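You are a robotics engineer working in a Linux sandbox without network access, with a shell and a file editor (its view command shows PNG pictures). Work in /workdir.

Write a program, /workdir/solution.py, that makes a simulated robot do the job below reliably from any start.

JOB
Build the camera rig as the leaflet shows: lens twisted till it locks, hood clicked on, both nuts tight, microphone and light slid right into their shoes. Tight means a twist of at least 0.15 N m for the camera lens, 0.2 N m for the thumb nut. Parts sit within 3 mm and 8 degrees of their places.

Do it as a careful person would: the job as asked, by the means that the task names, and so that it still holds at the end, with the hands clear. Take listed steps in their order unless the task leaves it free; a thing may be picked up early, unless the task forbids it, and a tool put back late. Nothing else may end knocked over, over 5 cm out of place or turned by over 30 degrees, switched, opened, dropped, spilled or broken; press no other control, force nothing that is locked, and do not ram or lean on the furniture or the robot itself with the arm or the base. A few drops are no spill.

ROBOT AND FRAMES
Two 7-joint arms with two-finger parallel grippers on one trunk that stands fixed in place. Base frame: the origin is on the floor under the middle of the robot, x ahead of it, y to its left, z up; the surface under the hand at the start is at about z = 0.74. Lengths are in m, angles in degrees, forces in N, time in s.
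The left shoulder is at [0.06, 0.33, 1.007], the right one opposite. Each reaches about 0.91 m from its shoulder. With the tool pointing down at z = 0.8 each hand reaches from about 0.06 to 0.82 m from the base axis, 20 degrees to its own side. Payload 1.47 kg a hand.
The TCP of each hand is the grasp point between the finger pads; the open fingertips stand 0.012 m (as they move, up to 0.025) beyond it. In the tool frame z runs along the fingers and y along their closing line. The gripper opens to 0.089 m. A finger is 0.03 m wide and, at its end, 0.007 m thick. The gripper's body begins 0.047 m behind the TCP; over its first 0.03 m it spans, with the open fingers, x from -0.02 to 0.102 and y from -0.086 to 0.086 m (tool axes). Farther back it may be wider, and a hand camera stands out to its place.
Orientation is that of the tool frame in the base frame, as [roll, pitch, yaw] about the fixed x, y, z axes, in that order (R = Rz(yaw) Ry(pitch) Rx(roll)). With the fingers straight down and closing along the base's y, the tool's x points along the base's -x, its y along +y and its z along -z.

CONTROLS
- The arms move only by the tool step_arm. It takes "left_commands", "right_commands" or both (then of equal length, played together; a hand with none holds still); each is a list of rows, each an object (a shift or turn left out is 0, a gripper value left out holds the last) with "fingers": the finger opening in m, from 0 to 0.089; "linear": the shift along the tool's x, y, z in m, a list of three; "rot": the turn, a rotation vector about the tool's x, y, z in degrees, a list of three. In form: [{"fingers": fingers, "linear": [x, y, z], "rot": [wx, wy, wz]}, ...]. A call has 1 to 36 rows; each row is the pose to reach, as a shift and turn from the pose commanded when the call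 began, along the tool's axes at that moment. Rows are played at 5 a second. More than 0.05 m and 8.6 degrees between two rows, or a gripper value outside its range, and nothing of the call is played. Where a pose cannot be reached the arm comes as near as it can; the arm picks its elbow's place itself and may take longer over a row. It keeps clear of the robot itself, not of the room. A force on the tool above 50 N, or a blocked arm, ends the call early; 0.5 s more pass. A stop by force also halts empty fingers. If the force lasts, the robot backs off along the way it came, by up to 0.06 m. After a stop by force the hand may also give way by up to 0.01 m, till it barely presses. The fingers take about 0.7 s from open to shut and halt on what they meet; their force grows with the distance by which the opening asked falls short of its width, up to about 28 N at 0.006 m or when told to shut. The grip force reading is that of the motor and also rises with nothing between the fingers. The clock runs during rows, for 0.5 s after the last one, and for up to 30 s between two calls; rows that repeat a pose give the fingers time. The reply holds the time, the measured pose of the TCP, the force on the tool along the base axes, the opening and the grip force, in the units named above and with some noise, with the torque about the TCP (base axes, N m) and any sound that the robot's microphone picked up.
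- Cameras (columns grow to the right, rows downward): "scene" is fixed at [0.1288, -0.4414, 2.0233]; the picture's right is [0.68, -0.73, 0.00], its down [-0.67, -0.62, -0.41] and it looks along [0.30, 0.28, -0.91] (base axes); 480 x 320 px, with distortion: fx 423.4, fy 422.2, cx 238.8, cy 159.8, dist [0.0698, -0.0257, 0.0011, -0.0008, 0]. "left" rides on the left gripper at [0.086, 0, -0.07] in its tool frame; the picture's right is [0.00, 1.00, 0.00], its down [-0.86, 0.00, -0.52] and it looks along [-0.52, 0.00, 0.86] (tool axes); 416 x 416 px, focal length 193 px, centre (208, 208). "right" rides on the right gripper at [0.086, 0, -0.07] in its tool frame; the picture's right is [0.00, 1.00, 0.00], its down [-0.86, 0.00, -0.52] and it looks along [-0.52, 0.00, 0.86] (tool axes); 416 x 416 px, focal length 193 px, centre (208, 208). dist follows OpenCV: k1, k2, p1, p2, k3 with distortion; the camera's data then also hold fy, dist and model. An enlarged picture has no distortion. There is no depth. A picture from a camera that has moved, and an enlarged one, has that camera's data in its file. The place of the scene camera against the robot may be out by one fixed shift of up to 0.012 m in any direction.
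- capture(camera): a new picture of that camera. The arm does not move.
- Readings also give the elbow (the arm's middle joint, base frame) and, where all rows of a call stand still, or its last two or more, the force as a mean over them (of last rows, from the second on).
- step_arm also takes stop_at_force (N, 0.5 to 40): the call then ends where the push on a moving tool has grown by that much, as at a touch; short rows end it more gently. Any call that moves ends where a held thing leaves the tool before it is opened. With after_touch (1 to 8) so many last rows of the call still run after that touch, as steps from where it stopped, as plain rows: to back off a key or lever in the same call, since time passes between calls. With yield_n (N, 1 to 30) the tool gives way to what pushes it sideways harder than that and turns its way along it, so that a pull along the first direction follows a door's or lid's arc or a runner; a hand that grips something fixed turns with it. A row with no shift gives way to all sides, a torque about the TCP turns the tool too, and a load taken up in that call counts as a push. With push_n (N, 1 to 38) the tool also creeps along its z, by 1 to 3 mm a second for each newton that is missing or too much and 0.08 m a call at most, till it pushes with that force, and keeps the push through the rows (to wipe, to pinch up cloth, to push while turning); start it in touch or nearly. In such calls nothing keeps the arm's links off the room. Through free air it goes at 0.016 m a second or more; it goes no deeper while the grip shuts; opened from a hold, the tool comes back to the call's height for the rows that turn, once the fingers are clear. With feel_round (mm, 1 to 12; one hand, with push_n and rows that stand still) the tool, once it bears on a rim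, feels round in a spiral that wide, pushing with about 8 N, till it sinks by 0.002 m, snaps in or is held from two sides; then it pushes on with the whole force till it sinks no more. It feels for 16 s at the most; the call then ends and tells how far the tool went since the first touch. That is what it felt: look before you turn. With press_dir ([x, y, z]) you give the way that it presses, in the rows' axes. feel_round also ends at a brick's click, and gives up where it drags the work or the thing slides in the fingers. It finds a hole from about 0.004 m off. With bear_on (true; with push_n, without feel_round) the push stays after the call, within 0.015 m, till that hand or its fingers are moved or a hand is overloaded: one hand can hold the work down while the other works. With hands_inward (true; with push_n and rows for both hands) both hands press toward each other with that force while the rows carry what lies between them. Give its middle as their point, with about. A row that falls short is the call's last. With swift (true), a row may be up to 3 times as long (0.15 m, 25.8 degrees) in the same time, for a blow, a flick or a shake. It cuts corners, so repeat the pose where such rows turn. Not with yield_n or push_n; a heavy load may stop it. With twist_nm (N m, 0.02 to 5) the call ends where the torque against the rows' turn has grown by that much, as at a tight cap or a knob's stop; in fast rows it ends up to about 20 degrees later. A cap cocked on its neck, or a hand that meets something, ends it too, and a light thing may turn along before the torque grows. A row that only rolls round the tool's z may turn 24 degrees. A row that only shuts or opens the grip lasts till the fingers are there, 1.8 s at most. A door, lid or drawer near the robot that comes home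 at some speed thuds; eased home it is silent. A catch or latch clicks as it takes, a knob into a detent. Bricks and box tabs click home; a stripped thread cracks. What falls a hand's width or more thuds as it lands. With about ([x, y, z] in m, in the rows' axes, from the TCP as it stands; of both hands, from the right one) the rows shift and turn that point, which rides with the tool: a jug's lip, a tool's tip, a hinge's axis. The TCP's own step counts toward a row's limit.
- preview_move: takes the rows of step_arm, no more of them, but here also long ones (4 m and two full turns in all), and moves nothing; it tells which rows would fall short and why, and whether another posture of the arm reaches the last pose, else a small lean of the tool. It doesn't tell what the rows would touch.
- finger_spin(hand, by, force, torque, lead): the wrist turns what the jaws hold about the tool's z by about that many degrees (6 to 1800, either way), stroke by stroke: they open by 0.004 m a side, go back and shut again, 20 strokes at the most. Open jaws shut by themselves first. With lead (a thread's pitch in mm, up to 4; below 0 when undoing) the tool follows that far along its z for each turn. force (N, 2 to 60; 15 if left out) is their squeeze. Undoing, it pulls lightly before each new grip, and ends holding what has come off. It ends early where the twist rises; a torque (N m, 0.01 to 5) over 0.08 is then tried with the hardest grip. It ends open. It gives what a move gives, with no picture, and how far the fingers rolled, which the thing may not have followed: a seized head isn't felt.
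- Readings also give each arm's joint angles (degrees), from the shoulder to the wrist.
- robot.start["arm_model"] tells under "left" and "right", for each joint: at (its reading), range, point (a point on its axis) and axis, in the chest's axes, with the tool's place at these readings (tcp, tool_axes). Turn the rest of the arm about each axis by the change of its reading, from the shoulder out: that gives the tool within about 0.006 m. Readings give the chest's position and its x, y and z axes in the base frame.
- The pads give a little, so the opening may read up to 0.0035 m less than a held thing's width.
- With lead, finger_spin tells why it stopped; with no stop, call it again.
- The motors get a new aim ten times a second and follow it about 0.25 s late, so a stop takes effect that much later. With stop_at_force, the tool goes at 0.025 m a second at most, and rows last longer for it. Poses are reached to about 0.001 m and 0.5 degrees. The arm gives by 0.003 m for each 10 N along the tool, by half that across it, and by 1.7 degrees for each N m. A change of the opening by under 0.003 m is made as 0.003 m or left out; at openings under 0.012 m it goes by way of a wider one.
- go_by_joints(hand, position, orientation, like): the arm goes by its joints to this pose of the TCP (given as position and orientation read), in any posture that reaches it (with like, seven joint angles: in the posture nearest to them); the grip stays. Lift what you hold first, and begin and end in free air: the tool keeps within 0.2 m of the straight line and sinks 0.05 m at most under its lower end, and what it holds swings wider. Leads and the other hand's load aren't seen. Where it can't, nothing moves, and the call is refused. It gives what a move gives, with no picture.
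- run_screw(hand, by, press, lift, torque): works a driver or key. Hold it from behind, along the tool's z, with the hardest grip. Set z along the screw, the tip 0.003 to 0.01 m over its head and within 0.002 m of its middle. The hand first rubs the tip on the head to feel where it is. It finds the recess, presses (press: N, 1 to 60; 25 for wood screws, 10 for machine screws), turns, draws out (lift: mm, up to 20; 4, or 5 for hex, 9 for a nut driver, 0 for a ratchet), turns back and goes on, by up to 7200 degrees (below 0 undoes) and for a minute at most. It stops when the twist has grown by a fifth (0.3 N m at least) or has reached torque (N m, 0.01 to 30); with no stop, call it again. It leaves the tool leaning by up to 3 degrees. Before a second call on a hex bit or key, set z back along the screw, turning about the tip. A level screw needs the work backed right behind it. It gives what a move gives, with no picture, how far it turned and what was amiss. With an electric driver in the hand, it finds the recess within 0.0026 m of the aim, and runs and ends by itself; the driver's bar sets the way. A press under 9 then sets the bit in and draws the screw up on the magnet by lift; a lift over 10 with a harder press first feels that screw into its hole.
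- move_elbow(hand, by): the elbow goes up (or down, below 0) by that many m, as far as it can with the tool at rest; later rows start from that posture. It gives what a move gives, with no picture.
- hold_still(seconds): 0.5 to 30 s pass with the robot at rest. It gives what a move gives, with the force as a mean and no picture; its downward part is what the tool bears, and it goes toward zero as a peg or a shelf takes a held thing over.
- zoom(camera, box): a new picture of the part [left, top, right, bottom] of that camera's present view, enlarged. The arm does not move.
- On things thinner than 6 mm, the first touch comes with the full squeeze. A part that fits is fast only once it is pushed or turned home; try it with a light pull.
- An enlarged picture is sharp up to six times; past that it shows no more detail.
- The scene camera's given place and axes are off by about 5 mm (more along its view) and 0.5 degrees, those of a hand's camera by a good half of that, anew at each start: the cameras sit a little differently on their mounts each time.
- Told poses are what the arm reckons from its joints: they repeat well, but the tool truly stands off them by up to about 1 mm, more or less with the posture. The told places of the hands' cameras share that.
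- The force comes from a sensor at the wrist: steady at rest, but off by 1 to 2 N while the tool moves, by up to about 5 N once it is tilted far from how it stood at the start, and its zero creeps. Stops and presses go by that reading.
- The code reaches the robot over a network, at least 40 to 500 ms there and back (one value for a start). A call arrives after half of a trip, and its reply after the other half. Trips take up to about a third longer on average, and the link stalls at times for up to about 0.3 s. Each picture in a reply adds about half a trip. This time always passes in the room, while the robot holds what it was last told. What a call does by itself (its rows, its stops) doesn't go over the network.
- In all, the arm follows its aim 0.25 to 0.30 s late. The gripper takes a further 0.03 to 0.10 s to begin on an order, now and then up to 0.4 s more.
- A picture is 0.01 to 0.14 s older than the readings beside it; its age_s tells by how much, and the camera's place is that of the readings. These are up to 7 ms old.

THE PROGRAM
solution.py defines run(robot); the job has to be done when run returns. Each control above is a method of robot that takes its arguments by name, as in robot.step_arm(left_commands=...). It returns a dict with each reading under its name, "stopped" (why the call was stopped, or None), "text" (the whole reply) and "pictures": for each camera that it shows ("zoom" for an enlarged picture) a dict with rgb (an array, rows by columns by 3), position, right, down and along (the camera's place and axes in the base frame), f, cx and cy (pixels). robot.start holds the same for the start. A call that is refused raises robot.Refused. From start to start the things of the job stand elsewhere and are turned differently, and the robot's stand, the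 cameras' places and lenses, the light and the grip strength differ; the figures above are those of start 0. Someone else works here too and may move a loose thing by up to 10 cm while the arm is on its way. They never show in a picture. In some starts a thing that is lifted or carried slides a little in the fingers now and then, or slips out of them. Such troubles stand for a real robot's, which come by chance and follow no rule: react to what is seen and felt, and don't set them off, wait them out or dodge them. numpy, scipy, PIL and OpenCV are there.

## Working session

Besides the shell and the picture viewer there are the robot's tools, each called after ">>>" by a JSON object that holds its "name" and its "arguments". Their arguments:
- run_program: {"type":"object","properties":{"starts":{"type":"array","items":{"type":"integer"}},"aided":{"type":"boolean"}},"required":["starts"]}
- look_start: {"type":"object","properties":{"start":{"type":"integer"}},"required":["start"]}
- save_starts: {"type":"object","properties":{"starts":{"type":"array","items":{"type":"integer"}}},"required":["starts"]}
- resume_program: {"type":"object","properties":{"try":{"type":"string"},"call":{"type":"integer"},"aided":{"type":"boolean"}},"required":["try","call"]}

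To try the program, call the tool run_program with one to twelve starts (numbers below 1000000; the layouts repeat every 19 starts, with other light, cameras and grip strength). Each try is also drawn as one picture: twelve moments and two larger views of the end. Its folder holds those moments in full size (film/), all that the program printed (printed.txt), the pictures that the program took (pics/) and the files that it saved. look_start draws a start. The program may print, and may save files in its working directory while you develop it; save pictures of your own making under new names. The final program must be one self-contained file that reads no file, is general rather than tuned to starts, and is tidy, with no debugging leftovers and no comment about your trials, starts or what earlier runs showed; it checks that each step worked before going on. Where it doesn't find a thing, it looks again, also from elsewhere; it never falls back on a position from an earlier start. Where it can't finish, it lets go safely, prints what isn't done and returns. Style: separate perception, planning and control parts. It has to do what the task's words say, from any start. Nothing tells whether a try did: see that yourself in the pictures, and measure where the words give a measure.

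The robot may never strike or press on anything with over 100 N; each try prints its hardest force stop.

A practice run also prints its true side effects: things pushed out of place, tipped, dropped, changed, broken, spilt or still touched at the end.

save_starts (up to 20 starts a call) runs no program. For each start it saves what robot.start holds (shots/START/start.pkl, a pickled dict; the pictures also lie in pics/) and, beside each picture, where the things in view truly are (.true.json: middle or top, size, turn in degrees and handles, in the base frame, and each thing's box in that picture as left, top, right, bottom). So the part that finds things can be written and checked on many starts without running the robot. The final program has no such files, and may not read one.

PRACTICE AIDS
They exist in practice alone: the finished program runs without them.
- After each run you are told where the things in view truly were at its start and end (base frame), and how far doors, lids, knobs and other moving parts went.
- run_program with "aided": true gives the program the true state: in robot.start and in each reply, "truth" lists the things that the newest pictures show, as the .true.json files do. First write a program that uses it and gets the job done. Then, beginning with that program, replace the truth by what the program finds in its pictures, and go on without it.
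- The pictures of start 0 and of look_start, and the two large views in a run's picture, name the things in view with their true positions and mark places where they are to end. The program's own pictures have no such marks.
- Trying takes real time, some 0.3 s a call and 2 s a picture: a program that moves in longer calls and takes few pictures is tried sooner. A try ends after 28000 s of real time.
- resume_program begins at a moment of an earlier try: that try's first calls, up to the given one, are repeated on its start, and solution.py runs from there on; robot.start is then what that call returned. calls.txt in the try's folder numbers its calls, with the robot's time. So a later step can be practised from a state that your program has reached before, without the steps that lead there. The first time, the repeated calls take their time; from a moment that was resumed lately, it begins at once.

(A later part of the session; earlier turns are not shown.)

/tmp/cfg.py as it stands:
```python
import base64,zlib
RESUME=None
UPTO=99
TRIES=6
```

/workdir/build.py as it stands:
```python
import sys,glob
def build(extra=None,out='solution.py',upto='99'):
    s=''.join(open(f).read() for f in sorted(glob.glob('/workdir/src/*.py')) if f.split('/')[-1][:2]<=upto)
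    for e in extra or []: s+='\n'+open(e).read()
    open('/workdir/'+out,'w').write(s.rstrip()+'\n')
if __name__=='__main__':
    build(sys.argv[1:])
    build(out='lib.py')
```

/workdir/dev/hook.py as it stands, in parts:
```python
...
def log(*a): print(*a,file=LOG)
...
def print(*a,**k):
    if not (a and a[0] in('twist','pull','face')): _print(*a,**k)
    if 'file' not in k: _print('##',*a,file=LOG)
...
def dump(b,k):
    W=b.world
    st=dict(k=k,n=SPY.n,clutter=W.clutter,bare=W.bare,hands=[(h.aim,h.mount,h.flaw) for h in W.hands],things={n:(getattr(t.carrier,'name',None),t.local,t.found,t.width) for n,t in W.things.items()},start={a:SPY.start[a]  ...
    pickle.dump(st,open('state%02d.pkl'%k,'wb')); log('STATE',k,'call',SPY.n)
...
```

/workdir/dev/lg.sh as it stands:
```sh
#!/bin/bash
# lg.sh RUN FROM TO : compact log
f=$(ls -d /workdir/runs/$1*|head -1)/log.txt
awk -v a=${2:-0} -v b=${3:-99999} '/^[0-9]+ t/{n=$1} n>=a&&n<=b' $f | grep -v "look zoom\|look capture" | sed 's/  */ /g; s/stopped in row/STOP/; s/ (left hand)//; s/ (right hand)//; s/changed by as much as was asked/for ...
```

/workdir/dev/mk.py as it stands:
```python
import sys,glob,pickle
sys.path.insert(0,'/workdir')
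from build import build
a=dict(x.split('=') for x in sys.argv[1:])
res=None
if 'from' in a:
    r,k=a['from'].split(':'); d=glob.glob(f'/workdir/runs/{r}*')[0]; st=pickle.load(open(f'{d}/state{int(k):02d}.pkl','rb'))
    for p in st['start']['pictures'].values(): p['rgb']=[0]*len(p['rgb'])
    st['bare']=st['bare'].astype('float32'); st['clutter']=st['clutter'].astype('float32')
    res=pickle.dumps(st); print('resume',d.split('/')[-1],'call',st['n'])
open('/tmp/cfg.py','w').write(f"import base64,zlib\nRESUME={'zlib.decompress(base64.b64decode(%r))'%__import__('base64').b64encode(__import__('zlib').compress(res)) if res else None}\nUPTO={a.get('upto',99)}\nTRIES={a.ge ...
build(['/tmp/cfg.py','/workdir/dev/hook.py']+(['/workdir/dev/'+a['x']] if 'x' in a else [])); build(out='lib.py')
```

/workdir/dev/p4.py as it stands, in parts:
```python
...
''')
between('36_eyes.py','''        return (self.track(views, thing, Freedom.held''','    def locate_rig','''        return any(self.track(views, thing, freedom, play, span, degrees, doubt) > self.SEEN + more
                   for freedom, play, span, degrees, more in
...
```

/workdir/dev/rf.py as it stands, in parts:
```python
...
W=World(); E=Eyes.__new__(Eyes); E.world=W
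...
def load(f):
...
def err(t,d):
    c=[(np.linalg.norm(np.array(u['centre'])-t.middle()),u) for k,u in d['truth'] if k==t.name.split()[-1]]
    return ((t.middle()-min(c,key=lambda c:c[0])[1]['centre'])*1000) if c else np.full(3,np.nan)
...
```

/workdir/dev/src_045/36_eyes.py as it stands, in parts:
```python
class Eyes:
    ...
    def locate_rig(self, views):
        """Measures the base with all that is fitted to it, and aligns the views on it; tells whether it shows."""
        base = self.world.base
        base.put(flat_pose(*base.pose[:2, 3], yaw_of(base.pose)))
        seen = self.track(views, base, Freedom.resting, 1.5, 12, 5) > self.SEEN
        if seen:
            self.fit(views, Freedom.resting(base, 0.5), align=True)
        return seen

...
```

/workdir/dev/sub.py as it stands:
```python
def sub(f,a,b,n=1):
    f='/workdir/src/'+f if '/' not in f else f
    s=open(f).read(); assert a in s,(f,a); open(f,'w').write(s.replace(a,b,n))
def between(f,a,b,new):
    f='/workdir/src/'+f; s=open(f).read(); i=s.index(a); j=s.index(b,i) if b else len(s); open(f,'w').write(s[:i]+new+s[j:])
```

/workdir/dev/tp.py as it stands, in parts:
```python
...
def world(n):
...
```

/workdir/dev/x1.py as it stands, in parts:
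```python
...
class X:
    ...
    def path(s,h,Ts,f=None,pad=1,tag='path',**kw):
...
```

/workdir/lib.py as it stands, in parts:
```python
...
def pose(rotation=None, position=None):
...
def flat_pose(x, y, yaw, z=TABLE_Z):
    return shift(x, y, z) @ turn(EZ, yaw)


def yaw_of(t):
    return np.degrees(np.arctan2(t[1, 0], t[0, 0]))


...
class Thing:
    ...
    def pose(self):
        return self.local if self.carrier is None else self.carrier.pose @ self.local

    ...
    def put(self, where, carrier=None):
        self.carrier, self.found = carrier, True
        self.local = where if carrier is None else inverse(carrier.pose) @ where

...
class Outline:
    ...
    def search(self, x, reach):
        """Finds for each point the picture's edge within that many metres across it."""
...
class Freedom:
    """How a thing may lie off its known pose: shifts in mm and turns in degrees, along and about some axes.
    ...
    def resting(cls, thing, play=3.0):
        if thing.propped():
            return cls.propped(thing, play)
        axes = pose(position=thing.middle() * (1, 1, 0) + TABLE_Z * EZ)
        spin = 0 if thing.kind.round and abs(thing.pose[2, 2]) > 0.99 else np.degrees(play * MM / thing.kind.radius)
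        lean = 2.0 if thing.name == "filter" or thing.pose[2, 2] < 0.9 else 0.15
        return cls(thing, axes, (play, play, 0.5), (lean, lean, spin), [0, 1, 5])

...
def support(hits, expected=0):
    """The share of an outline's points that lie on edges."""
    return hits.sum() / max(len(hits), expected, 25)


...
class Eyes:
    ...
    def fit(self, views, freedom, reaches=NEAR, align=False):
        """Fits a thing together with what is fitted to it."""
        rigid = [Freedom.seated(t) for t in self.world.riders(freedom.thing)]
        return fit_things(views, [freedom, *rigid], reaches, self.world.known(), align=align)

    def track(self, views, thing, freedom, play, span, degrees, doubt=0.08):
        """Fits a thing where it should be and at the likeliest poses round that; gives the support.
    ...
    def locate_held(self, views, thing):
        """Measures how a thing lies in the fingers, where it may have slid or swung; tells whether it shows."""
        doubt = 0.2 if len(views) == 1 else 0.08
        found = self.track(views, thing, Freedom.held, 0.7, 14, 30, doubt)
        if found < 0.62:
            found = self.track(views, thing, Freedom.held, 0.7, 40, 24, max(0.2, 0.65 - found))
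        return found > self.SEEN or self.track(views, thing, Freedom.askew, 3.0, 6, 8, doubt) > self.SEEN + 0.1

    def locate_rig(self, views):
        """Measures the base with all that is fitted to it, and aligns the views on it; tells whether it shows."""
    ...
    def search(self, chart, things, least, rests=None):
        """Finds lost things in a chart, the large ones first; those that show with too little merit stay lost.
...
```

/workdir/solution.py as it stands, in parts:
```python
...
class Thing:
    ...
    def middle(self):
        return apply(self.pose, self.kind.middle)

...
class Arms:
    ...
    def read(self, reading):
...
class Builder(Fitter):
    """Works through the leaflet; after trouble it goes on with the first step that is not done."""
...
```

View /workdir/pics/m.png

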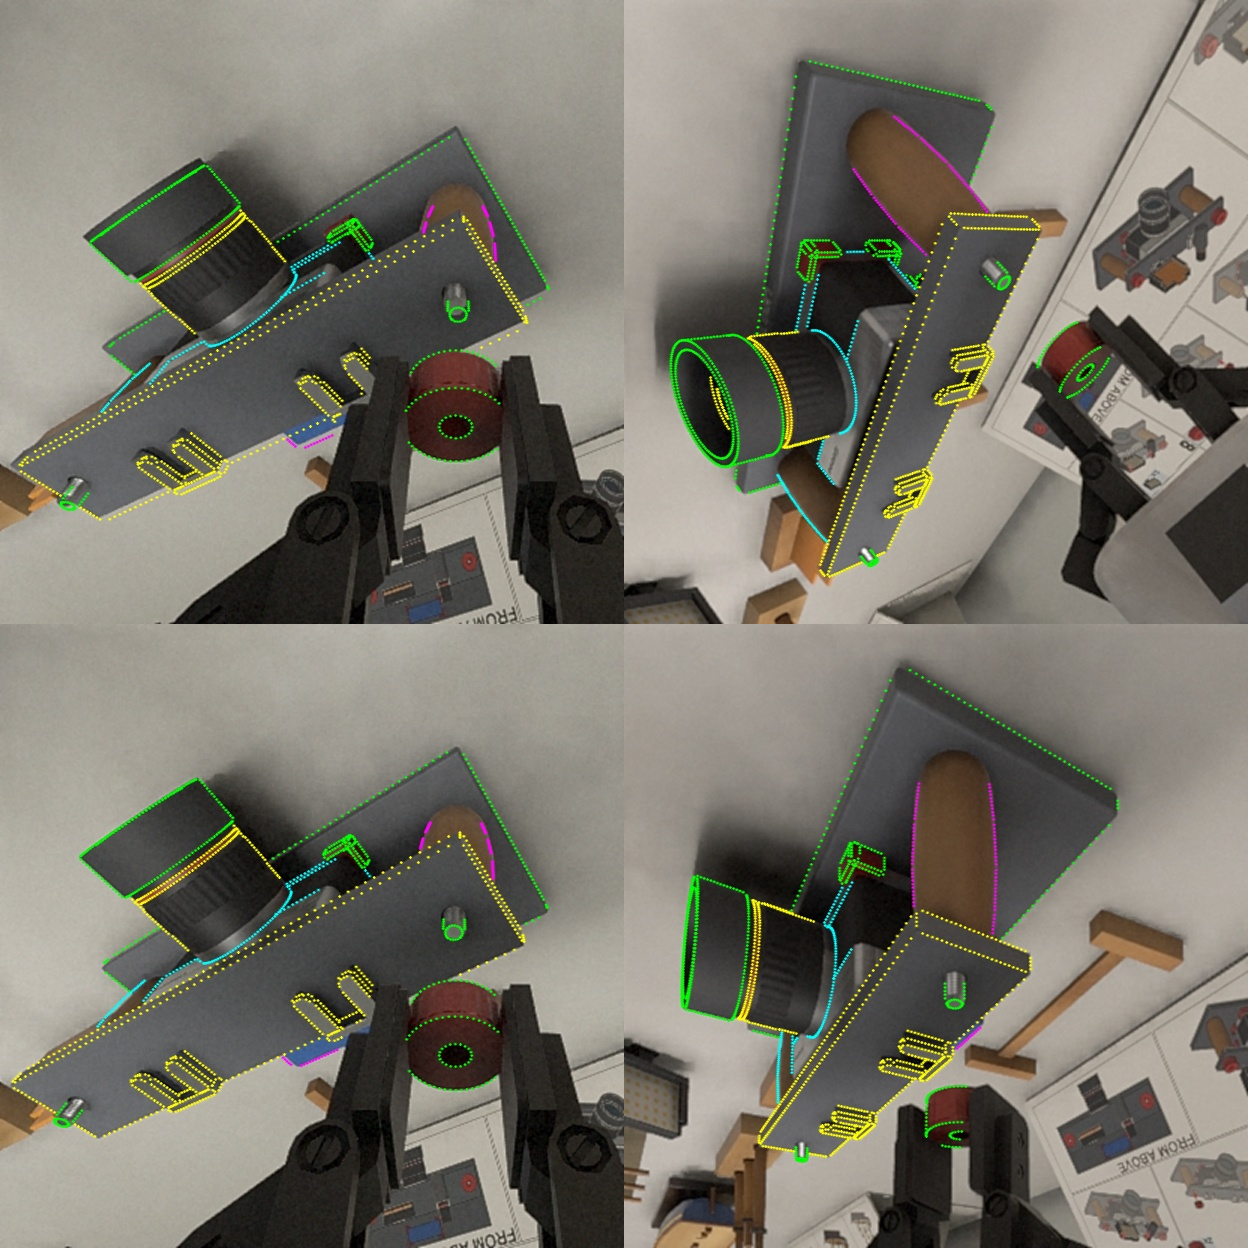

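```bash
cd /workdir/dev && cat > y9.py <<'E'
import sys,re,os
part=int(sys.argv[1]); sys.argv=['x']
from rf import *
L=[]
for f in sorted(glob.glob('/workdir/runs/04[4-6]_*/log.txt')):
    n=0
    for l in open(f):
        m=re.match(r'(\d+) t',l)
        if m: n=int(m[1])
        m=re.search(r'locate_rig base .* deg \[(.*?)\] err',l)
        if m and float(m[1].split(',')[0])<0.72 and os.path.exists(f[:-7]+'fit/%03d_locate_held.pkl'%n): L.append(f[:-7]+'fit/%03d_locate_rig.pkl'%n)
for f in L[part::2]:
    out=f[14:25]+' '+f.split('/')[-1][:3]
    name=pickle.load(open(f.replace('rig','held'),'rb'))['thing']
    for doubt in (0.5,2.0):
        d,views=load(f); b=W.base; t=W.things[name]
        if len(views)<2: break
        E.sup=[]; E.locate_rig(views) if doubt<1 else None
        if doubt>1:
            E.track(views[:1],b,Freedom.resting,1.5,12,5)
            for v in views: v.doubt=doubt
            E.fit(views,Freedom.resting(b,0.5),(4,3)+E.NEAR,align=True)
        s=support(E.fit(views,Freedom.resting(b,0.3),(0.8,))[None]); E.sup=[]
        E.locate_held(views,t)
        out+=' | %.2f %s rel%s'%(s,E.sup,err(t,d)-err(b,d))
    else: print(out,name,flush=True)
E
(timeout 560 python3 y9.py 0 > /tmp/a0 & sleep 3; timeout 555 python3 y9.py 1 > /tmp/a1; wait); cat /tmp/a0 /tmp/a1 | sort
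```

```text
044_start40 133 | 0.69 [0.74] rel[-0.8  0.7 -0.3] | 0.83 [0.79] rel[-0.9  0.1 -0.8] camera
044_start40 137 | 0.69 [0.75] rel[0.4 1.5 2.4] | 0.74 [0.76] rel[-0.7  0.5  0.9] camera
044_start41 299 | 0.71 [0.8] rel[-0.4 -0.1 -1.6] | 0.74 [0.75] rel[-0.4  0.  -1.7] right grip
044_start41 303 | 0.71 [0.81] rel[-0.1 -0.1 -1.4] | 0.71 [0.74] rel[-0.3  0.1 -1.6] right grip
044_start41 331 | 0.67 [0.77] rel[ 1.2 -0.8  0. ] | 0.68 [0.75] rel[ 1.3 -1.1 -0.1] bar
044_start51 272 | 0.71 [0.8] rel[-1.7 -0.8  0.2] | 0.86 [0.92] rel[-0.9  0.4 -0.9] hood
044_start51 324 | 0.59 [0.76] rel[-0.3  0.8 -2. ] | 0.62 [0.69] rel[ 0.8  0.3 -1.9] left grip
044_start51 328 | 0.58 [0.68] rel[-0.5  0.7 -3.6] | 0.61 [0.59, 0.6] rel[ 0.5  0.1 -2.8] left grip
044_start51 597 | 0.71 [0.88] rel[ 0.5  0.9 -0.3] | 0.90 [0.9] rel[ 0.6 -0.1 -1. ] filter
044_start56 216 | 0.74 [0.74] rel[ 0.2 -0.2 -1.6] | 0.82 [0.87] rel[ 0.1 -0.2 -1.6] hood
044_start56 369 | 0.69 [0.81] rel[ 1.   1.2 -0.6] | 0.82 [0.91] rel[ 0.7 -0.3 -0.7] left nut
044_start56 458 | 0.62 [0.78] rel[ 1.3 -0.4 -0.2] | 0.81 [0.9] rel[ 0.6  0.  -0.8] left nut
044_start56 462 | 0.61 [0.72] rel[ 1.6 -0.7 -0.5] | 0.82 [0.91] rel[ 0.7 -0.1 -1.4] left nut
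045_start48 244 | 0.71 [0.82] rel[ 0.4 -0.1 -1. ] | 0.71 [0.79] rel[ 0.2 -0.1 -0.9] left grip
045_start48 301 | 0.64 [0.62, 0.62] rel[-1.2  0.2 -1.2] | 0.64 [0.61, 0.61] rel[-0.9  0.3 -1.2] bar
046_start42 209 | 0.77 [0.88] rel[-0.1  0.4 -1.1] | 0.86 [0.9] rel[-0.1  0.9 -1.4] hood
046_start42 355 | 0.65 [0.86] rel[-5.3  1.4  0.9] | 0.79 [0.96] rel[-0.6  0.6 -0.5] left nut
046_start42 359 | 0.66 [0.87] rel[-5.1  1.9  0.8] | 0.79 [0.98] rel[-0.9  1.2 -0.4] left nut
046_start48 319 | 0.69 [0.71] rel[ 0.1 -0.4 -0.8] | 0.72 [0.77] rel[ 0.4 -0.9 -0.9] bar
046_start48 323 | 0.71 [0.76] rel[-0.3 -0.1 -1.6] | 0.70 [0.79] rel[-0.1 -0.2 -1.4] bar
046_start52 220 | 0.74 [0.85] rel[-0.4 -0.4 -1.3] | 0.84 [0.88] rel[-0.3 -0.1 -1.9] hood
046_start57 444 | 0.71 [0.74] rel[ 0.1  1.1 -1. ] | 0.73 [0.73] rel[ 0.8  0.5 -0.8] light
046_start57 482 | 0.71 [0.89] rel[ 0.2  0.9 -0.5] | 0.73 [0.91] rel[ 0.2  1.  -0.5] filter
```

```bash
cd /workdir/dev && cat > y9.py <<'E'
import sys,re,os
part=int(sys.argv[1]); sys.argv=['x']
from rf import *
L=[f for f in sorted(glob.glob('/workdir/runs/04[4-6]_*/fit/*locate_rig.pkl')) if os.path.exists(f.replace('rig','held')) and os.path.exists(f[:-18]+'%03d_locate_held.pkl'%(int(f[-18:-15])-4)) and os.path.exists(f[:-18]+'%03d_locate_rig.pkl'%(int(f[-18:-15])-4))]
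R=[]
for f in L[part::2]:
    name=pickle.load(open(f.replace('rig','held'),'rb'))['thing']; row=[f,name]
    d,views=load(f); b=W.base; t=W.things[name]
    if len(views)<2: continue
    b.put(flat_pose(*b.pose[:2,3],yaw_of(b.pose))); E.sup=[]; E.track(views,b,Freedom.resting,1.5,12,5); b0=b.pose; l0=t.local
    for doubt,play,reaches in ((0.5,0.5,E.NEAR),(1.0,1.5,(4,)+E.NEAR),(2.0,1.5,(5,3.5)+E.NEAR)):
        b.put(b0); t.local=l0
        for v in views: v.error,v.doubt=np.eye(4),doubt
        s=support(E.fit(views,Freedom.resting(b,play),reaches,align=True)[None]); views[0].doubt=0.5
        E.sup=[]; E.locate_held(views,t)
        row.append((s,E.sup[-1],err(t,d)-err(b,d)))
    R.append(row); pickle.dump(R,open('/tmp/r%d.pkl'%part,'wb'))
print(len(L),len(R))
E
(timeout 1500 python3 y9.py 0 > /tmp/a0 2>&1 & sleep 3; timeout 1500 python3 y9.py 1 > /tmp/a1 2>&1; wait); cat /tmp/a0 /tmp/a1
```

```text
Still running in the background as job /tmp/bash_jobs.1000/ed1271af1df1 (pid 12869).
```

```bash
cd /workdir && W=210 dev/lg.sh 046_start42 308 322; grep -c "slide_home>press" runs/04[4-6]_*/log.txt | grep -v ":0"; grep -h "slide_home>press" runs/04[4-6]_*/log.txt | sed 's/  */ /g; s/{.*}//; s/stopped in row . (.* hand)://; s/the .* tool went since the first touch//' | cut -c1-190
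```

```text
309 t738 lined_up>carry>glide r [ 606.6 -132. 895.5] F[-0.9 0.4 -2.4] g50.0 
310 t742 enter>travel>swing go_by_joints l [ 409.2 -128.7 999.8] F[0.1 0. 0.2] g88.1 
311 t745 post_watch>enter>glide l [ 409.5 -127.9 873.7] F[-0.1 0.3 -0.3] g88.1 
 locate_rig base moved 1.6 mm 0.3 deg [0.74] err[-1. 0.5 2. ] 
 locate_held bar moved 2.3 mm 0.7 deg [0.69] err[-0.4 0.4 1.6] 
314 t754 cpu6.0 drop_in>lined_up>glide r [ 606.2 -132.3 895.1] F[-0.9 0.2 -2.5] g50.0 
315 t756 drop_in>lined_up>touch {'saf': 4} r [ 605.9 -131.8 870. ] F[-0.8 0.1 -2.1] g50.0 
 locate_rig base moved 1.3 mm 0.2 deg [0.72] err[-1.5 0.7 0.8] 
 locate_held bar moved 1.4 mm 0.3 deg [0.61, 0.66] err[-1.2 0.9 2.3] 
318 t768 cpu8.8 drop_in>lined_up>settle r [ 605. -131.4 867.4] F[-0.8 0.2 -2.3] g50.0 
319 t769 drop_in>lined_up>settle r [ 605. -131.5 867.3] F[-0.8 0.3 -2.3] g50.0 
320 t770 drop_in>lined_up>settle r [ 605.9 -131.5 867.6] F[-0.9 0.5 -2.4] g50.0 
321 t773 drop_in>slide_home>touch {'saf': 5} r [ 606.3 -131.6 845.7] F[-0.4 0.1 -2. ] g50.0 STOP 8: force 
322 t790 drop_in>slide_home>press {'push_n': 8, 'feel_round': 3} r [ 602.6 -131.3 844.5] F[-0.42 -0.45 5.17] g50.0 ['the right tool went since the first touch: [-0.0041, 0.0003, -0.0011]']
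runs/044_start40/log.txt:8
runs/044_start41/log.txt:3
runs/044_start44/log.txt:2
runs/044_start45/log.txt:4
runs/044_start49/log.txt:4
runs/044_start51/log.txt:3
runs/044_start56/log.txt:4
runs/045_start39/log.txt:3
runs/045_start46/log.txt:2
runs/045_start47/log.txt:2
runs/045_start48/log.txt:3
runs/045_start50/log.txt:5
runs/045_start53/log.txt:4
runs/046_start42/log.txt:8
runs/046_start48/log.txt:5
runs/046_start52/log.txt:2
runs/046_start54/log.txt:1
runs/046_start55/log.txt:2
runs/046_start57/log.txt:3
runs/046_start62/log.txt:5
runs/046_start81/log.txt:5
89 t187 drop_in>slide_home>press  l [633.7 -32.6 802.6] F[-1.19 -0.7 6.22] g21.9 [': [-0.0029, 0.0009, 0.0001]']
142 t286 drop_in>slide_home>press  l [583.5 14.9 817.6] F[-0.94 1.8 4.71] g44.0  it sank and bears again, or is held from two sides [': [-0.0013, 0.0013, -0.0063]']
145 t306 drop_in>slide_home>press  l [582.9 21. 817. ] F[-1.09 -0.18 7.32] g44.0 [': [-0.0007, 0.0061, -0.0006]']
152 t332 drop_in>slide_home>press  l [577.2 19.3 814. ] F[ 0.31 -1.45 7.24] g44.0 [': [-0.0057, -0.0008, -0.0029]']
294 t607 drop_in>slide_home>press  l [586.5 78.7 820.4] F[ 0.43 -0.75 2.11] g32.1 [': [0.0028, 0.0001, -0.0802]']
296 t617 drop_in>slide_home>press  l [581.3 78.7 806.2] F[-0.03 0.26 7.32] g31.6  it sank and bears again, or is held from two sides [': [-0.0055, 0.0008, -0.0003]']
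328 t688 drop_in>slide_home>press  r [ 583.9 -136.5 821.9] F[-1.32 0.72 2.66] g30.5 [': [-0.002, 0.0009, -0.0686]']
359 t753 drop_in>slide_home>press  r [580.4 -31.1 845.6] F[-1.1 0.99 4.42] g50.0  it sank and bears again, or is held from two sides [': [-0.0007, 0.0014, -0.0088]']
118 t230 drop_in>slide_home>press  l [610.9 -53.1 817.4] F[-1.11 0.32 3.47] g44.0  it sank and bears again, or is held from two sides [': [-0.0043, 0.0021, -0.0043]']
308 t613 drop_in>slide_home>press  r [ 619.6 -211.4 810.9] F[-2.74 0.59 0.23] g32.0 
340 t686 drop_in>slide_home>press  r [ 615.9 -107.7 848.4] F[-1.93 1.11 5.36] g50.0  it sank and bears again, or is held from two sides [': [0.0004, 0.0008, -0.0005]']
254 t497 drop_in>slide_home>press  l [669.7 67.1 821.8] F[ 0.59 -0.56 3. ] g31.9 [': [0.0007, 0.0021, -0.0801]']
285 t567 drop_in>slide_home>press  r [ 662.4 -145.8 812.1] F[-1.6 0.16 0.13] g31.6 
114 t253 drop_in>slide_home>press  l [617.5 -76. 816.3] F[0.28 1.05 4.53] g43.9 [': [-0.0043, 0.001, -0.0004]']
227 t512 click_on>slide_home>press  l [ 527.9 -127.6 790.6] F[-8.82 -0.99 1.01] g57.6 [': [0.0051, -0.0003, 0.0012]']
272 t609 drop_in>slide_home>press  r [626.4 -20. 821.5] F[-0.37 0.69 1.07] g31.7 [': [0.0005, 0.002, -0.0802]']
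331 t748 drop_in>slide_home>press  r [ 622.4 -133.1 844.1] F[1.34 1.31 2.87] g50.0  it sank and bears again, or is held from two sides [': [0.0007, 0.0012, -0.0092]']
116 t248 drop_in>slide_home>press  r [ 658. -268.4 817.4] F[-0.01 -0.6 4.01] g43.9 [': [-0.002, -0.0003, -0.0004]']
236 t515 click_on>slide_home>press  l [ 569.7 -219.8 785.4] F[-7.6 -0.01 1.58] g56.0 [': [0.0014, -0.0005, 0.0]']
282 t612 drop_in>slide_home>press  r [ 667. -115.6 822.9] F[-0.2 0.64 1.8 ] g30.4 [': [-0.002, -0.0011, -0.0801]']
370 t807 drop_in>slide_home>press  r [ 662.5 -276.2 843.9] F[-0.02 1.1 2.72] g50.0  it sank and bears again, or is held from two sides [': [0.0004, -0.0023, -0.0204]']
333 t641 drop_in>slide_home>press  l [653.7 0.3 821. ] F[ 0.1 -0.02 3.34] g30.8 [': [-0.0032, 0.0009, -0.0805]']
365 t717 drop_in>slide_home>press  r [ 656.8 -219.1 821.4] F[-0.6 -0.82 4.14] g31.6 [': [0.0017, -0.002, -0.0801]']
395 t783 drop_in>slide_home>press  r [651. -90.9 846.9] F[-1.06 -0.27 3.23] g51.6  it sank and bears again, or is held from two sides [': [-0.0005, -0.0011, -0.0093]']
221 t442 click_on>slide_home>press  l [572.7 -57.6 794. ] F[-7.02 -0.63 -1.06] g57.3 [': [0.0017, -0.0002, 0.0028]']
271 t542 drop_in>slide_home>press  l [657.4 66.4 809.2] F[ 2.24 -2.62 1.13] g31.6 
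330 t670 drop_in>slide_home>press  l [664.4 -39.8 859.7] F[-0.95 0.52 2.1 ] g50.5  it sank and bears again, or is held from two sides [': [0.0003, -0.0005, -0.0058]']
333 t678 drop_in>slide_home>press  l [662.3 -39.4 845.2] F[-1. 1.06 3.22] g50.5  it sank and bears again, or is held from two sides [': [-0.0024, 0.001, -0.011]']
251 t621 drop_in>slide_home>press  r [602.5 -2.5 807.7] F[-0.17 -1.03 5.78] g30.4 [': [-0.005, 0.0017, -0.0006]']
286 t715 drop_in>slide_home>press  r [ 604.8 -218. 811.4] F[ 0.37 0.31 -1.06] g31.7 
317 t810 drop_in>slide_home>press  r [ 600.6 -113.7 845.7] F[-0.22 -0.07 3.97] g50.0 [': [-0.0002, 0.0009, -0.001]']
256 t600 drop_in>slide_home>press  r [618.3 3.9 809.3] F[ 2.68 -0.69 0.62] g30.4 
286 t680 drop_in>slide_home>press  r [ 602.2 -206.5 809.3] F[0.33 0.24 0.86] g32.0 [': [0.0006, -0.0006, -0.0802]']
233 t502 click_on>slide_home>press  l [ 509.5 -227. 792.9] F[-7.38 -1.11 0.08] g56.6 [': [0.0015, -0.001, -0.0003]']
334 t742 drop_in>slide_home>press  r [ 604. -231.5 846.6] F[ 1.77 -0.57 4.29] g50.2 [': [-0.0007, 0.0003, -0.0004]']
114 t241 drop_in>slide_home>press  l [601.1 -8.4 815.9] F[-2.34 -1.13 3.81] g44.5 [': [0.0009, 0.0024, -0.0004]']
247 t528 drop_in>slide_home>press  l [610. 51.5 820.1] F[0.07 0.29 0.9 ] g31.7 [': [0.0019, -0.0002, -0.0805]']
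278 t604 drop_in>slide_home>press  r [ 603.5 -162.3 820.9] F[ 0.52 -0.02 1.09] g32.0 [': [-0.0001, -0.0013, -0.0799]']
241 t495 drop_in>slide_home>press  l [553.3 94.1 810.3] F[-2.35 1.41 0.32] g31.7 
270 t560 drop_in>slide_home>press  r [ 584.8 -117.5 831.2] F[-0.36 -0.31 1.48] g30.5  it sank and bears again, or is held from two sides [': [0.0002, -0.001, -0.0604]']
272 t568 drop_in>slide_home>press  r [ 581.1 -118.9 831.2] F[-1.21 -0.03 7.26] g30.5  it sank and bears again, or is held from two sides [': [-0.004, -0.0014, 0.0]']
276 t578 drop_in>slide_home>press  r [ 578.9 -119.4 831.2] F[-2.19 -0.52 7.2 ] g30.5  it sank and bears again, or is held from two sides [': [-0.0021, -0.0009, 0.0003]']
297 t626 drop_in>slide_home>press  r [ 578.8 -119.3 844.5] F[-0.14 0.38 1.67] g30.5 [': [-0.0009, -0.0022, -0.0804]']
117 t258 drop_in>slide_home>press  l [603.3 -57.7 814.4] F[-0.74 -0.24 3.92] g44.5 [': [-0.0035, 0.0031, -0.0018]']
343 t672 click_on>slide_home>press  l [ 506.3 -112. 789.9] F[-7.27 -0.27 1.38] g58.0 [': [0.0055, -0.0001, 0.0004]']
387 t775 drop_in>slide_home>press  r [604.5 -3.3 820.9] F[-2.92 0.49 1.32] g31.5 
446 t919 drop_in>slide_home>press  r [ 600.8 -114.1 845.9] F[-1.43 0.47 4.01] g50.0  it sank and bears again, or is held from two sides [': [0.0006, 0.0001, -0.009]']
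289 t684 drop_in>slide_home>press  r [ 611. -233.1 820.4] F[-1.43 -0.15 3.46] g32.0 [': [0.0, -0.0028, -0.0803]']
322 t790 drop_in>slide_home>press  r [ 602.6 -131.3 844.5] F[-0.42 -0.45 5.17] g50.0 [': [-0.0041, 0.0003, -0.0011]']
328 t813 drop_in>slide_home>press  r [ 596.8 -132.8 843.6] F[-0.83 0.1 4.94] g50.3  it sank and bears again, or is held from two sides [': [-0.0057, -0.0017, -0.0007]']
685 t1825 slot_in>slide_home>press  r [ 600.8 -181.3 923.4] F[-3.05 0.66 6.58] g3.2 [': [-0.0028, -0.0012, -0.0007]']
690 t1850 slot_in>slide_home>press  r [ 603. -178.2 923.3] F[-1.84 -0.17 6.72] g3.6 [': [0.0018, 0.0016, -0.0001]']
694 t1873 slot_in>slide_home>press  r [ 600.7 -182.5 922.4] F[-1.95 0.38 6.61] g3.2 [': [-0.0018, -0.0038, -0.0008]']
713 t1927 slot_in>slide_home>press  r [ 603.4 -179.2 924.7] F[-1.67 0.13 6.74] g3.6 [': [0.0019, 0.0013, -0.0001]']
717 t1950 slot_in>slide_home>press  r [ 604.4 -178.5 924.4] F[-2.7 -0.84 6.7 ] g3.6 [': [0.002, 0.001, 0.0]']
128 t293 drop_in>slide_home>press  l [601. -12.8 824.4] F[ 0.17 -0.4 7.66] g43.9 [': [-0.0006, 0.0005, 0.0002]']
135 t312 drop_in>slide_home>press  l [600.3 -13.6 815.4] F[-0.32 -0.59 7.11] g43.9  it sank and bears again, or is held from two sides [': [-0.0026, -0.0002, -0.009]']
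264 t596 drop_in>slide_home>press  l [608.4 43.6 819.5] F[-0.12 -0.35 2.26] g30.8 [': [0.0023, -0.0022, -0.0803]']
297 t673 drop_in>slide_home>press  r [ 602.9 -166. 820.4] F[ 0.68 -0.09 1.65] g32.0 [': [0.0001, -0.0018, -0.0801]']
328 t750 drop_in>slide_home>press  l [605.5 -53.1 843.4] F[-0.44 -1.79 1.47] g50.0  it sank and bears again, or is held from two sides [': [0.0009, 0.0001, -0.0083]']
237 t533 click_on>slide_home>press  l [511.5 -95.5 790.9] F[-9.72 1.48 -0.92] g57.6 [': [0.0018, -0.0005, -0.0008]']
345 t786 drop_in>slide_home>press  r [ 607.6 -103.3 844.4] F[ 0.43 -0.06 2.31] g50.0  it sank and bears again, or is held from two sides [': [-0.0002, -0.0024, -0.0201]']
417 t926 drop_in>slide_home>press  r [ 601.5 -175.9 848.3] F[-1.25 -1.38 5.03] g49.9  it sank and bears again, or is held from two sides [': [-0.0004, -0.0006, -0.009]']
327 t691 drop_in>slide_home>press  r [ 623.1 -189. 822.7] F[ 0.96 -0.05 1.37] g31.9 [': [0.0006, -0.0017, -0.0804]']
358 t763 drop_in>slide_home>press  r [601.7 -86.8 855.9] F[-0.25 -1.35 2.44] g49.9  it sank and bears again, or is held from two sides [': [-0.0011, -0.0003, -0.0103]']
234 t490 drop_in>slide_home>press  r [578.3 -31.8 811.5] F[-0.1 -0.53 0.48] g31.3 
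263 t556 drop_in>slide_home>press  r [ 546. -239.6 821.4] F[-0.37 -0.36 1.49] g30.4 [': [0.0011, -0.0012, -0.0802]']
295 t627 drop_in>slide_home>press  r [ 560.6 -135.2 846.3] F[-0.37 -0.92 2.24] g49.9  it sank and bears again, or is held from two sides [': [0.0012, -0.0003, -0.0165]']
125 t262 drop_in>slide_home>press  r [ 684.7 -107.2 818. ] F[-1.26 0.08 3.68] g44.0  it sank and bears again, or is held from two sides [': [-0.0038, -0.0018, -0.0002]']
258 t562 click_on>slide_home>press  l [593.8 -59.4 795.4] F[-7.63 -0.27 -1.88] g55.9 [': [0.0052, 0.0016, 0.0037]']
305 t659 drop_in>slide_home>press  r [683.3 50.4 811. ] F[ 0.63 -0.17 1.98] g30.3 [': [0.0012, -0.0001, -0.081]']
333 t734 drop_in>slide_home>press  r [ 686. -161.6 808.1] F[-1.59 -1.73 5.5 ] g30.3 [': [-0.005, 0.0004, -0.0008]']
539 t1457 slot_in>slide_home>press  r [ 689.1 -109. 923.1] F[-1.6 -1.58 6.69] g3.3 [': [-0.0039, -0.0014, -0.0008]']
72 t142 drop_in>slide_home>press  r [741.6 -73. 795.9] F[-2.28 -1.09 3.66] g68.0  it sank and bears again, or is held from two sides [': [-0.0009, -0.001, -0.0064]']
237 t497 click_on>slide_home>press  l [606.4 -82.2 788.7] F[-9.51 -0.81 3.41] g56.0 [': [0.0011, 0.0001, -0.0006]']
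279 t583 drop_in>slide_home>press  r [693.3 32.7 821.3] F[-1.02 -0.93 0.39] g30.4 [': [-0.0008, -0.0001, -0.0792]']
304 t640 drop_in>slide_home>press  r [ 703.7 -180.3 820.4] F[-0.85 -0.11 1.32] g30.4 [': [-0.0006, -0.0021, -0.0803]']
333 t720 drop_in>slide_home>press  r [ 697.2 -128.8 845.7] F[-0.93 -0.81 4.42] g51.7 [': [-0.0012, -0.0005, -0.0029]']
```

```bash
cd /workdir/dev && cat /tmp/a0 /tmp/a1; python3 - <<'E'
import pickle,numpy as np
np.set_printoptions(precision=2,suppress=True,linewidth=200)
R=pickle.load(open('/tmp/r0.pkl','rb'))+pickle.load(open('/tmp/r1.pkl','rb'))
R=[r for r in R if np.isfinite(r[2][2]).all()]
print(len(R))
for k in (2,3,4):
    s=np.array([r[k][0] for r in R]); h=np.array([r[k][1] for r in R]); e=np.array([r[k][2] for r in R])
    xy=np.linalg.norm(e[:,:2],axis=1)
    print(k,'sup',s.mean().round(3),h.mean().round(3),'xy',np.percentile(xy,[50,75,90,97,100]),'z mean',e[:,2].mean().round(2),'sd',e[:,2].std().round(2),np.percentile(e[:,2],[0,3,97,100]))
for name in ('battery','camera','lens','hood','grip','bar','nut','microphone','light','filter'):
    Q=[r for r in R if r[1].endswith(name)]
    print('%-10s'%name,len(Q),*['| mean %s sd %s'%(np.mean([r[k][2] for r in Q],0).round(1),np.std([r[k][2] for r in Q],0).round(1)) for k in (2,3,4)])
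E
```

```text
256 128
256 128
256
2 sup 0.794 0.849 xy [0.71 1.   1.32 2.1  5.45] z mean -0.9 sd 0.68 [-3.48 -1.81  0.58  2.35]
3 sup 0.813 0.857 xy [0.66 0.93 1.16 1.48 4.64] z mean -0.99 sd 0.5 [-3.15 -1.81 -0.13  0.86]
4 sup 0.817 0.857 xy [0.67 0.93 1.19 1.48 2.61] z mean -1.0 sd 0.45 [-2.06 -1.8  -0.21  0.16]
battery    23 | mean [ 0.2 -0.  -1.1] sd [0.5 0.4 0.4] | mean [ 0.2 -0.  -1.2] sd [0.4 0.4 0.4] | mean [ 0.2 -0.  -1.2] sd [0.4 0.4 0.4]
camera     21 | mean [-0.  -0.2 -1. ] sd [0.5 0.6 0.9] | mean [-0.1 -0.2 -1.2] sd [0.5 0.5 0.5] | mean [-0.1 -0.3 -1.2] sd [0.5 0.4 0.3]
lens       25 | mean [ 0.1  0.  -0.8] sd [0.9 0.6 0.5] | mean [-0.   0.1 -0.9] sd [0.5 0.4 0.4] | mean [-0.1  0.1 -0.9] sd [0.5 0.4 0.4]
hood       21 | mean [-0.   0.2 -0.9] sd [0.6 0.9 0.7] | mean [ 0.   0.4 -1. ] sd [0.5 0.6 0.4] | mean [ 0.1  0.5 -1.2] sd [0.5 0.6 0.4]
grip       41 | mean [ 0.4 -0.  -1.1] sd [0.6 0.5 0.7] | mean [ 0.4 -0.  -1.1] sd [0.6 0.5 0.5] | mean [ 0.4 -0.  -1.1] sd [0.6 0.5 0.4]
bar        20 | mean [ 0.3  0.1 -1.1] sd [0.5 0.4 0.7] | mean [ 0.4  0.  -1.1] sd [0.5 0.4 0.3] | mean [ 0.4  0.  -1.1] sd [0.5 0.4 0.3]
nut        44 | mean [ 0.2 -0.2 -0.6] sd [1.1 0.7 0.6] | mean [ 0.1 -0.2 -0.7] sd [0.9 0.6 0.5] | mean [ 0.1 -0.2 -0.8] sd [0.6 0.6 0.4]
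microphone 21 | mean [ 0.   0.1 -0.8] sd [0.5 0.5 0.3] | mean [-0.   0.1 -0.8] sd [0.5 0.5 0.3] | mean [-0.1  0.1 -0.9] sd [0.5 0.5 0.3]
light      20 | mean [ 0.  -0.  -0.8] sd [0.7 0.6 0.7] | mean [ 0.  -0.  -0.8] sd [0.6 0.6 0.6] | mean [ 0.1 -0.  -0.8] sd [0.6 0.6 0.7]
filter     20 | mean [-0.1 -0.1 -1. ] sd [0.6 1.  1. ] | mean [-0.1 -0.1 -1.1] sd [0.6 0.7 0.7] | mean [-0.1  0.1 -1. ] sd [0.6 0.6 0.4]
```

```bash
cd /workdir && python3 - <<'E'
import sys; sys.path.insert(0,'dev')
from sub import *
sub('36_eyes.py','''            self.fit(views, Freedom.resting(base, 0.5), align=True)
''','''            for view in views[1:]:
                view.doubt = 2.0
            self.fit(views, Freedom.resting(base, 1.5), (5, 3.5) + self.NEAR, align=True)
''')
E
cat dev/x6.py
```

```text
# drop lab 2: over the table, tipping
DROPPED=set(); DICE=np.random.default_rng(); B=[]
WHO=globals().get('WHO',{'hood':0.5,'left nut':0.7,'microphone':0.8,'light':0.4,'filter':0.9})
_i=Builder.__init__
def ini(self,r):
    _i(self,r); B.append(self); self.who=[k for k,p in WHO.items() if DICE.random()<p]; log('TO DROP',self.who)
Builder.__init__=ini
def drop(hand):
    b=B[0]; t=b.world.load(hand); DROPPED.add(t.name)
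    log('DROP',t.name,t.middle()*1000,'in base',apply(inverse(b.world.base.pose),t.middle())*1000)
    b.arms.play(hand,[hand.aim]*2,min(hand.gap+0.014,0.089))
    t.lose(); raise Trouble('it slipped')
_g=Arms.glide
def gl(self,hand,poses,**k):
    f1,f2=sys._getframe(1).f_code.co_name,sys._getframe(2).f_code.co_name
    W=SPY.W; t=W.load(hand)
    if f1=='carry' and f2=='lined_up' and t.name in B[0].who and t.name not in DROPPED:
        ps=in_between([hand.aim]+poses,0.01,4); tree=cKDTree(W.base.cloud()[:,:2]); bare=cKDTree(W.bare)
        ok=[i for i,p in enumerate(ps) if tree.query(apply(p@t.local,t.kind.middle)[:2])[0]>0.03 and bare.query(apply(p@t.local,t.kind.middle)[:2])[0]<0.003 and i>2] or [1]
        i=DICE.choice(ok[:12]); _g(self,hand,ps[min(1,i):i+1:2][:-1]+[ps[i]],**k)
        if t.name=='left nut':
            self.follow(hand,[raised(hand.aim,0.02)]); self.follow(hand,[turn_about(t.middle(),hand.aim[:3,0],DICE.choice([-50,50]))@hand.aim])
        if t.name=='microphone': self.follow(hand,[turn_about(t.middle(),t.pose[:3,1],DICE.choice([-20,20]))@hand.aim])
        drop(hand)
    return _g(self,hand,poses,**k)
Arms.glide=gl
```

```bash
cd /workdir && (cat <<'E'
# lab 3: flips of mirrored parts in even layouts, drops in the others
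WHO={'battery':0.3,'camera':0.4,'lens':0.5,'right grip':0.4,'bar':0.6,'microphone':0.6,'light':0.6,'filter':0.6}
E
cat dev/x6.py; cat <<'E'
_w=Builder.work; FLIPPED=set(); MODE=[]
def wk(self,thing,step):
    if not MODE:
        MODE.append(int(round(self.world.things['battery'].middle()[1]*50))%2==0 if False else DICE.random()<0.55); print('MODE','flips' if MODE[0] else self.who)
        if MODE[0]: self.who=[]
    if MODE[0] and thing.name in('hood','left nut') and thing.name not in FLIPPED and thing.known and not thing.carrier:
        FLIPPED.add(thing.name); thing.put(thing.pose@thing.kind.end_over); log('FLIP',thing.name)
    return _w(self,thing,step)
Builder.work=wk
E
) > dev/x7.py && python3 dev/mk.py x=x7.py tries=7 && python3 -c "import ast;ast.parse(open('solution.py').read())"
```

```text
(no output)
```

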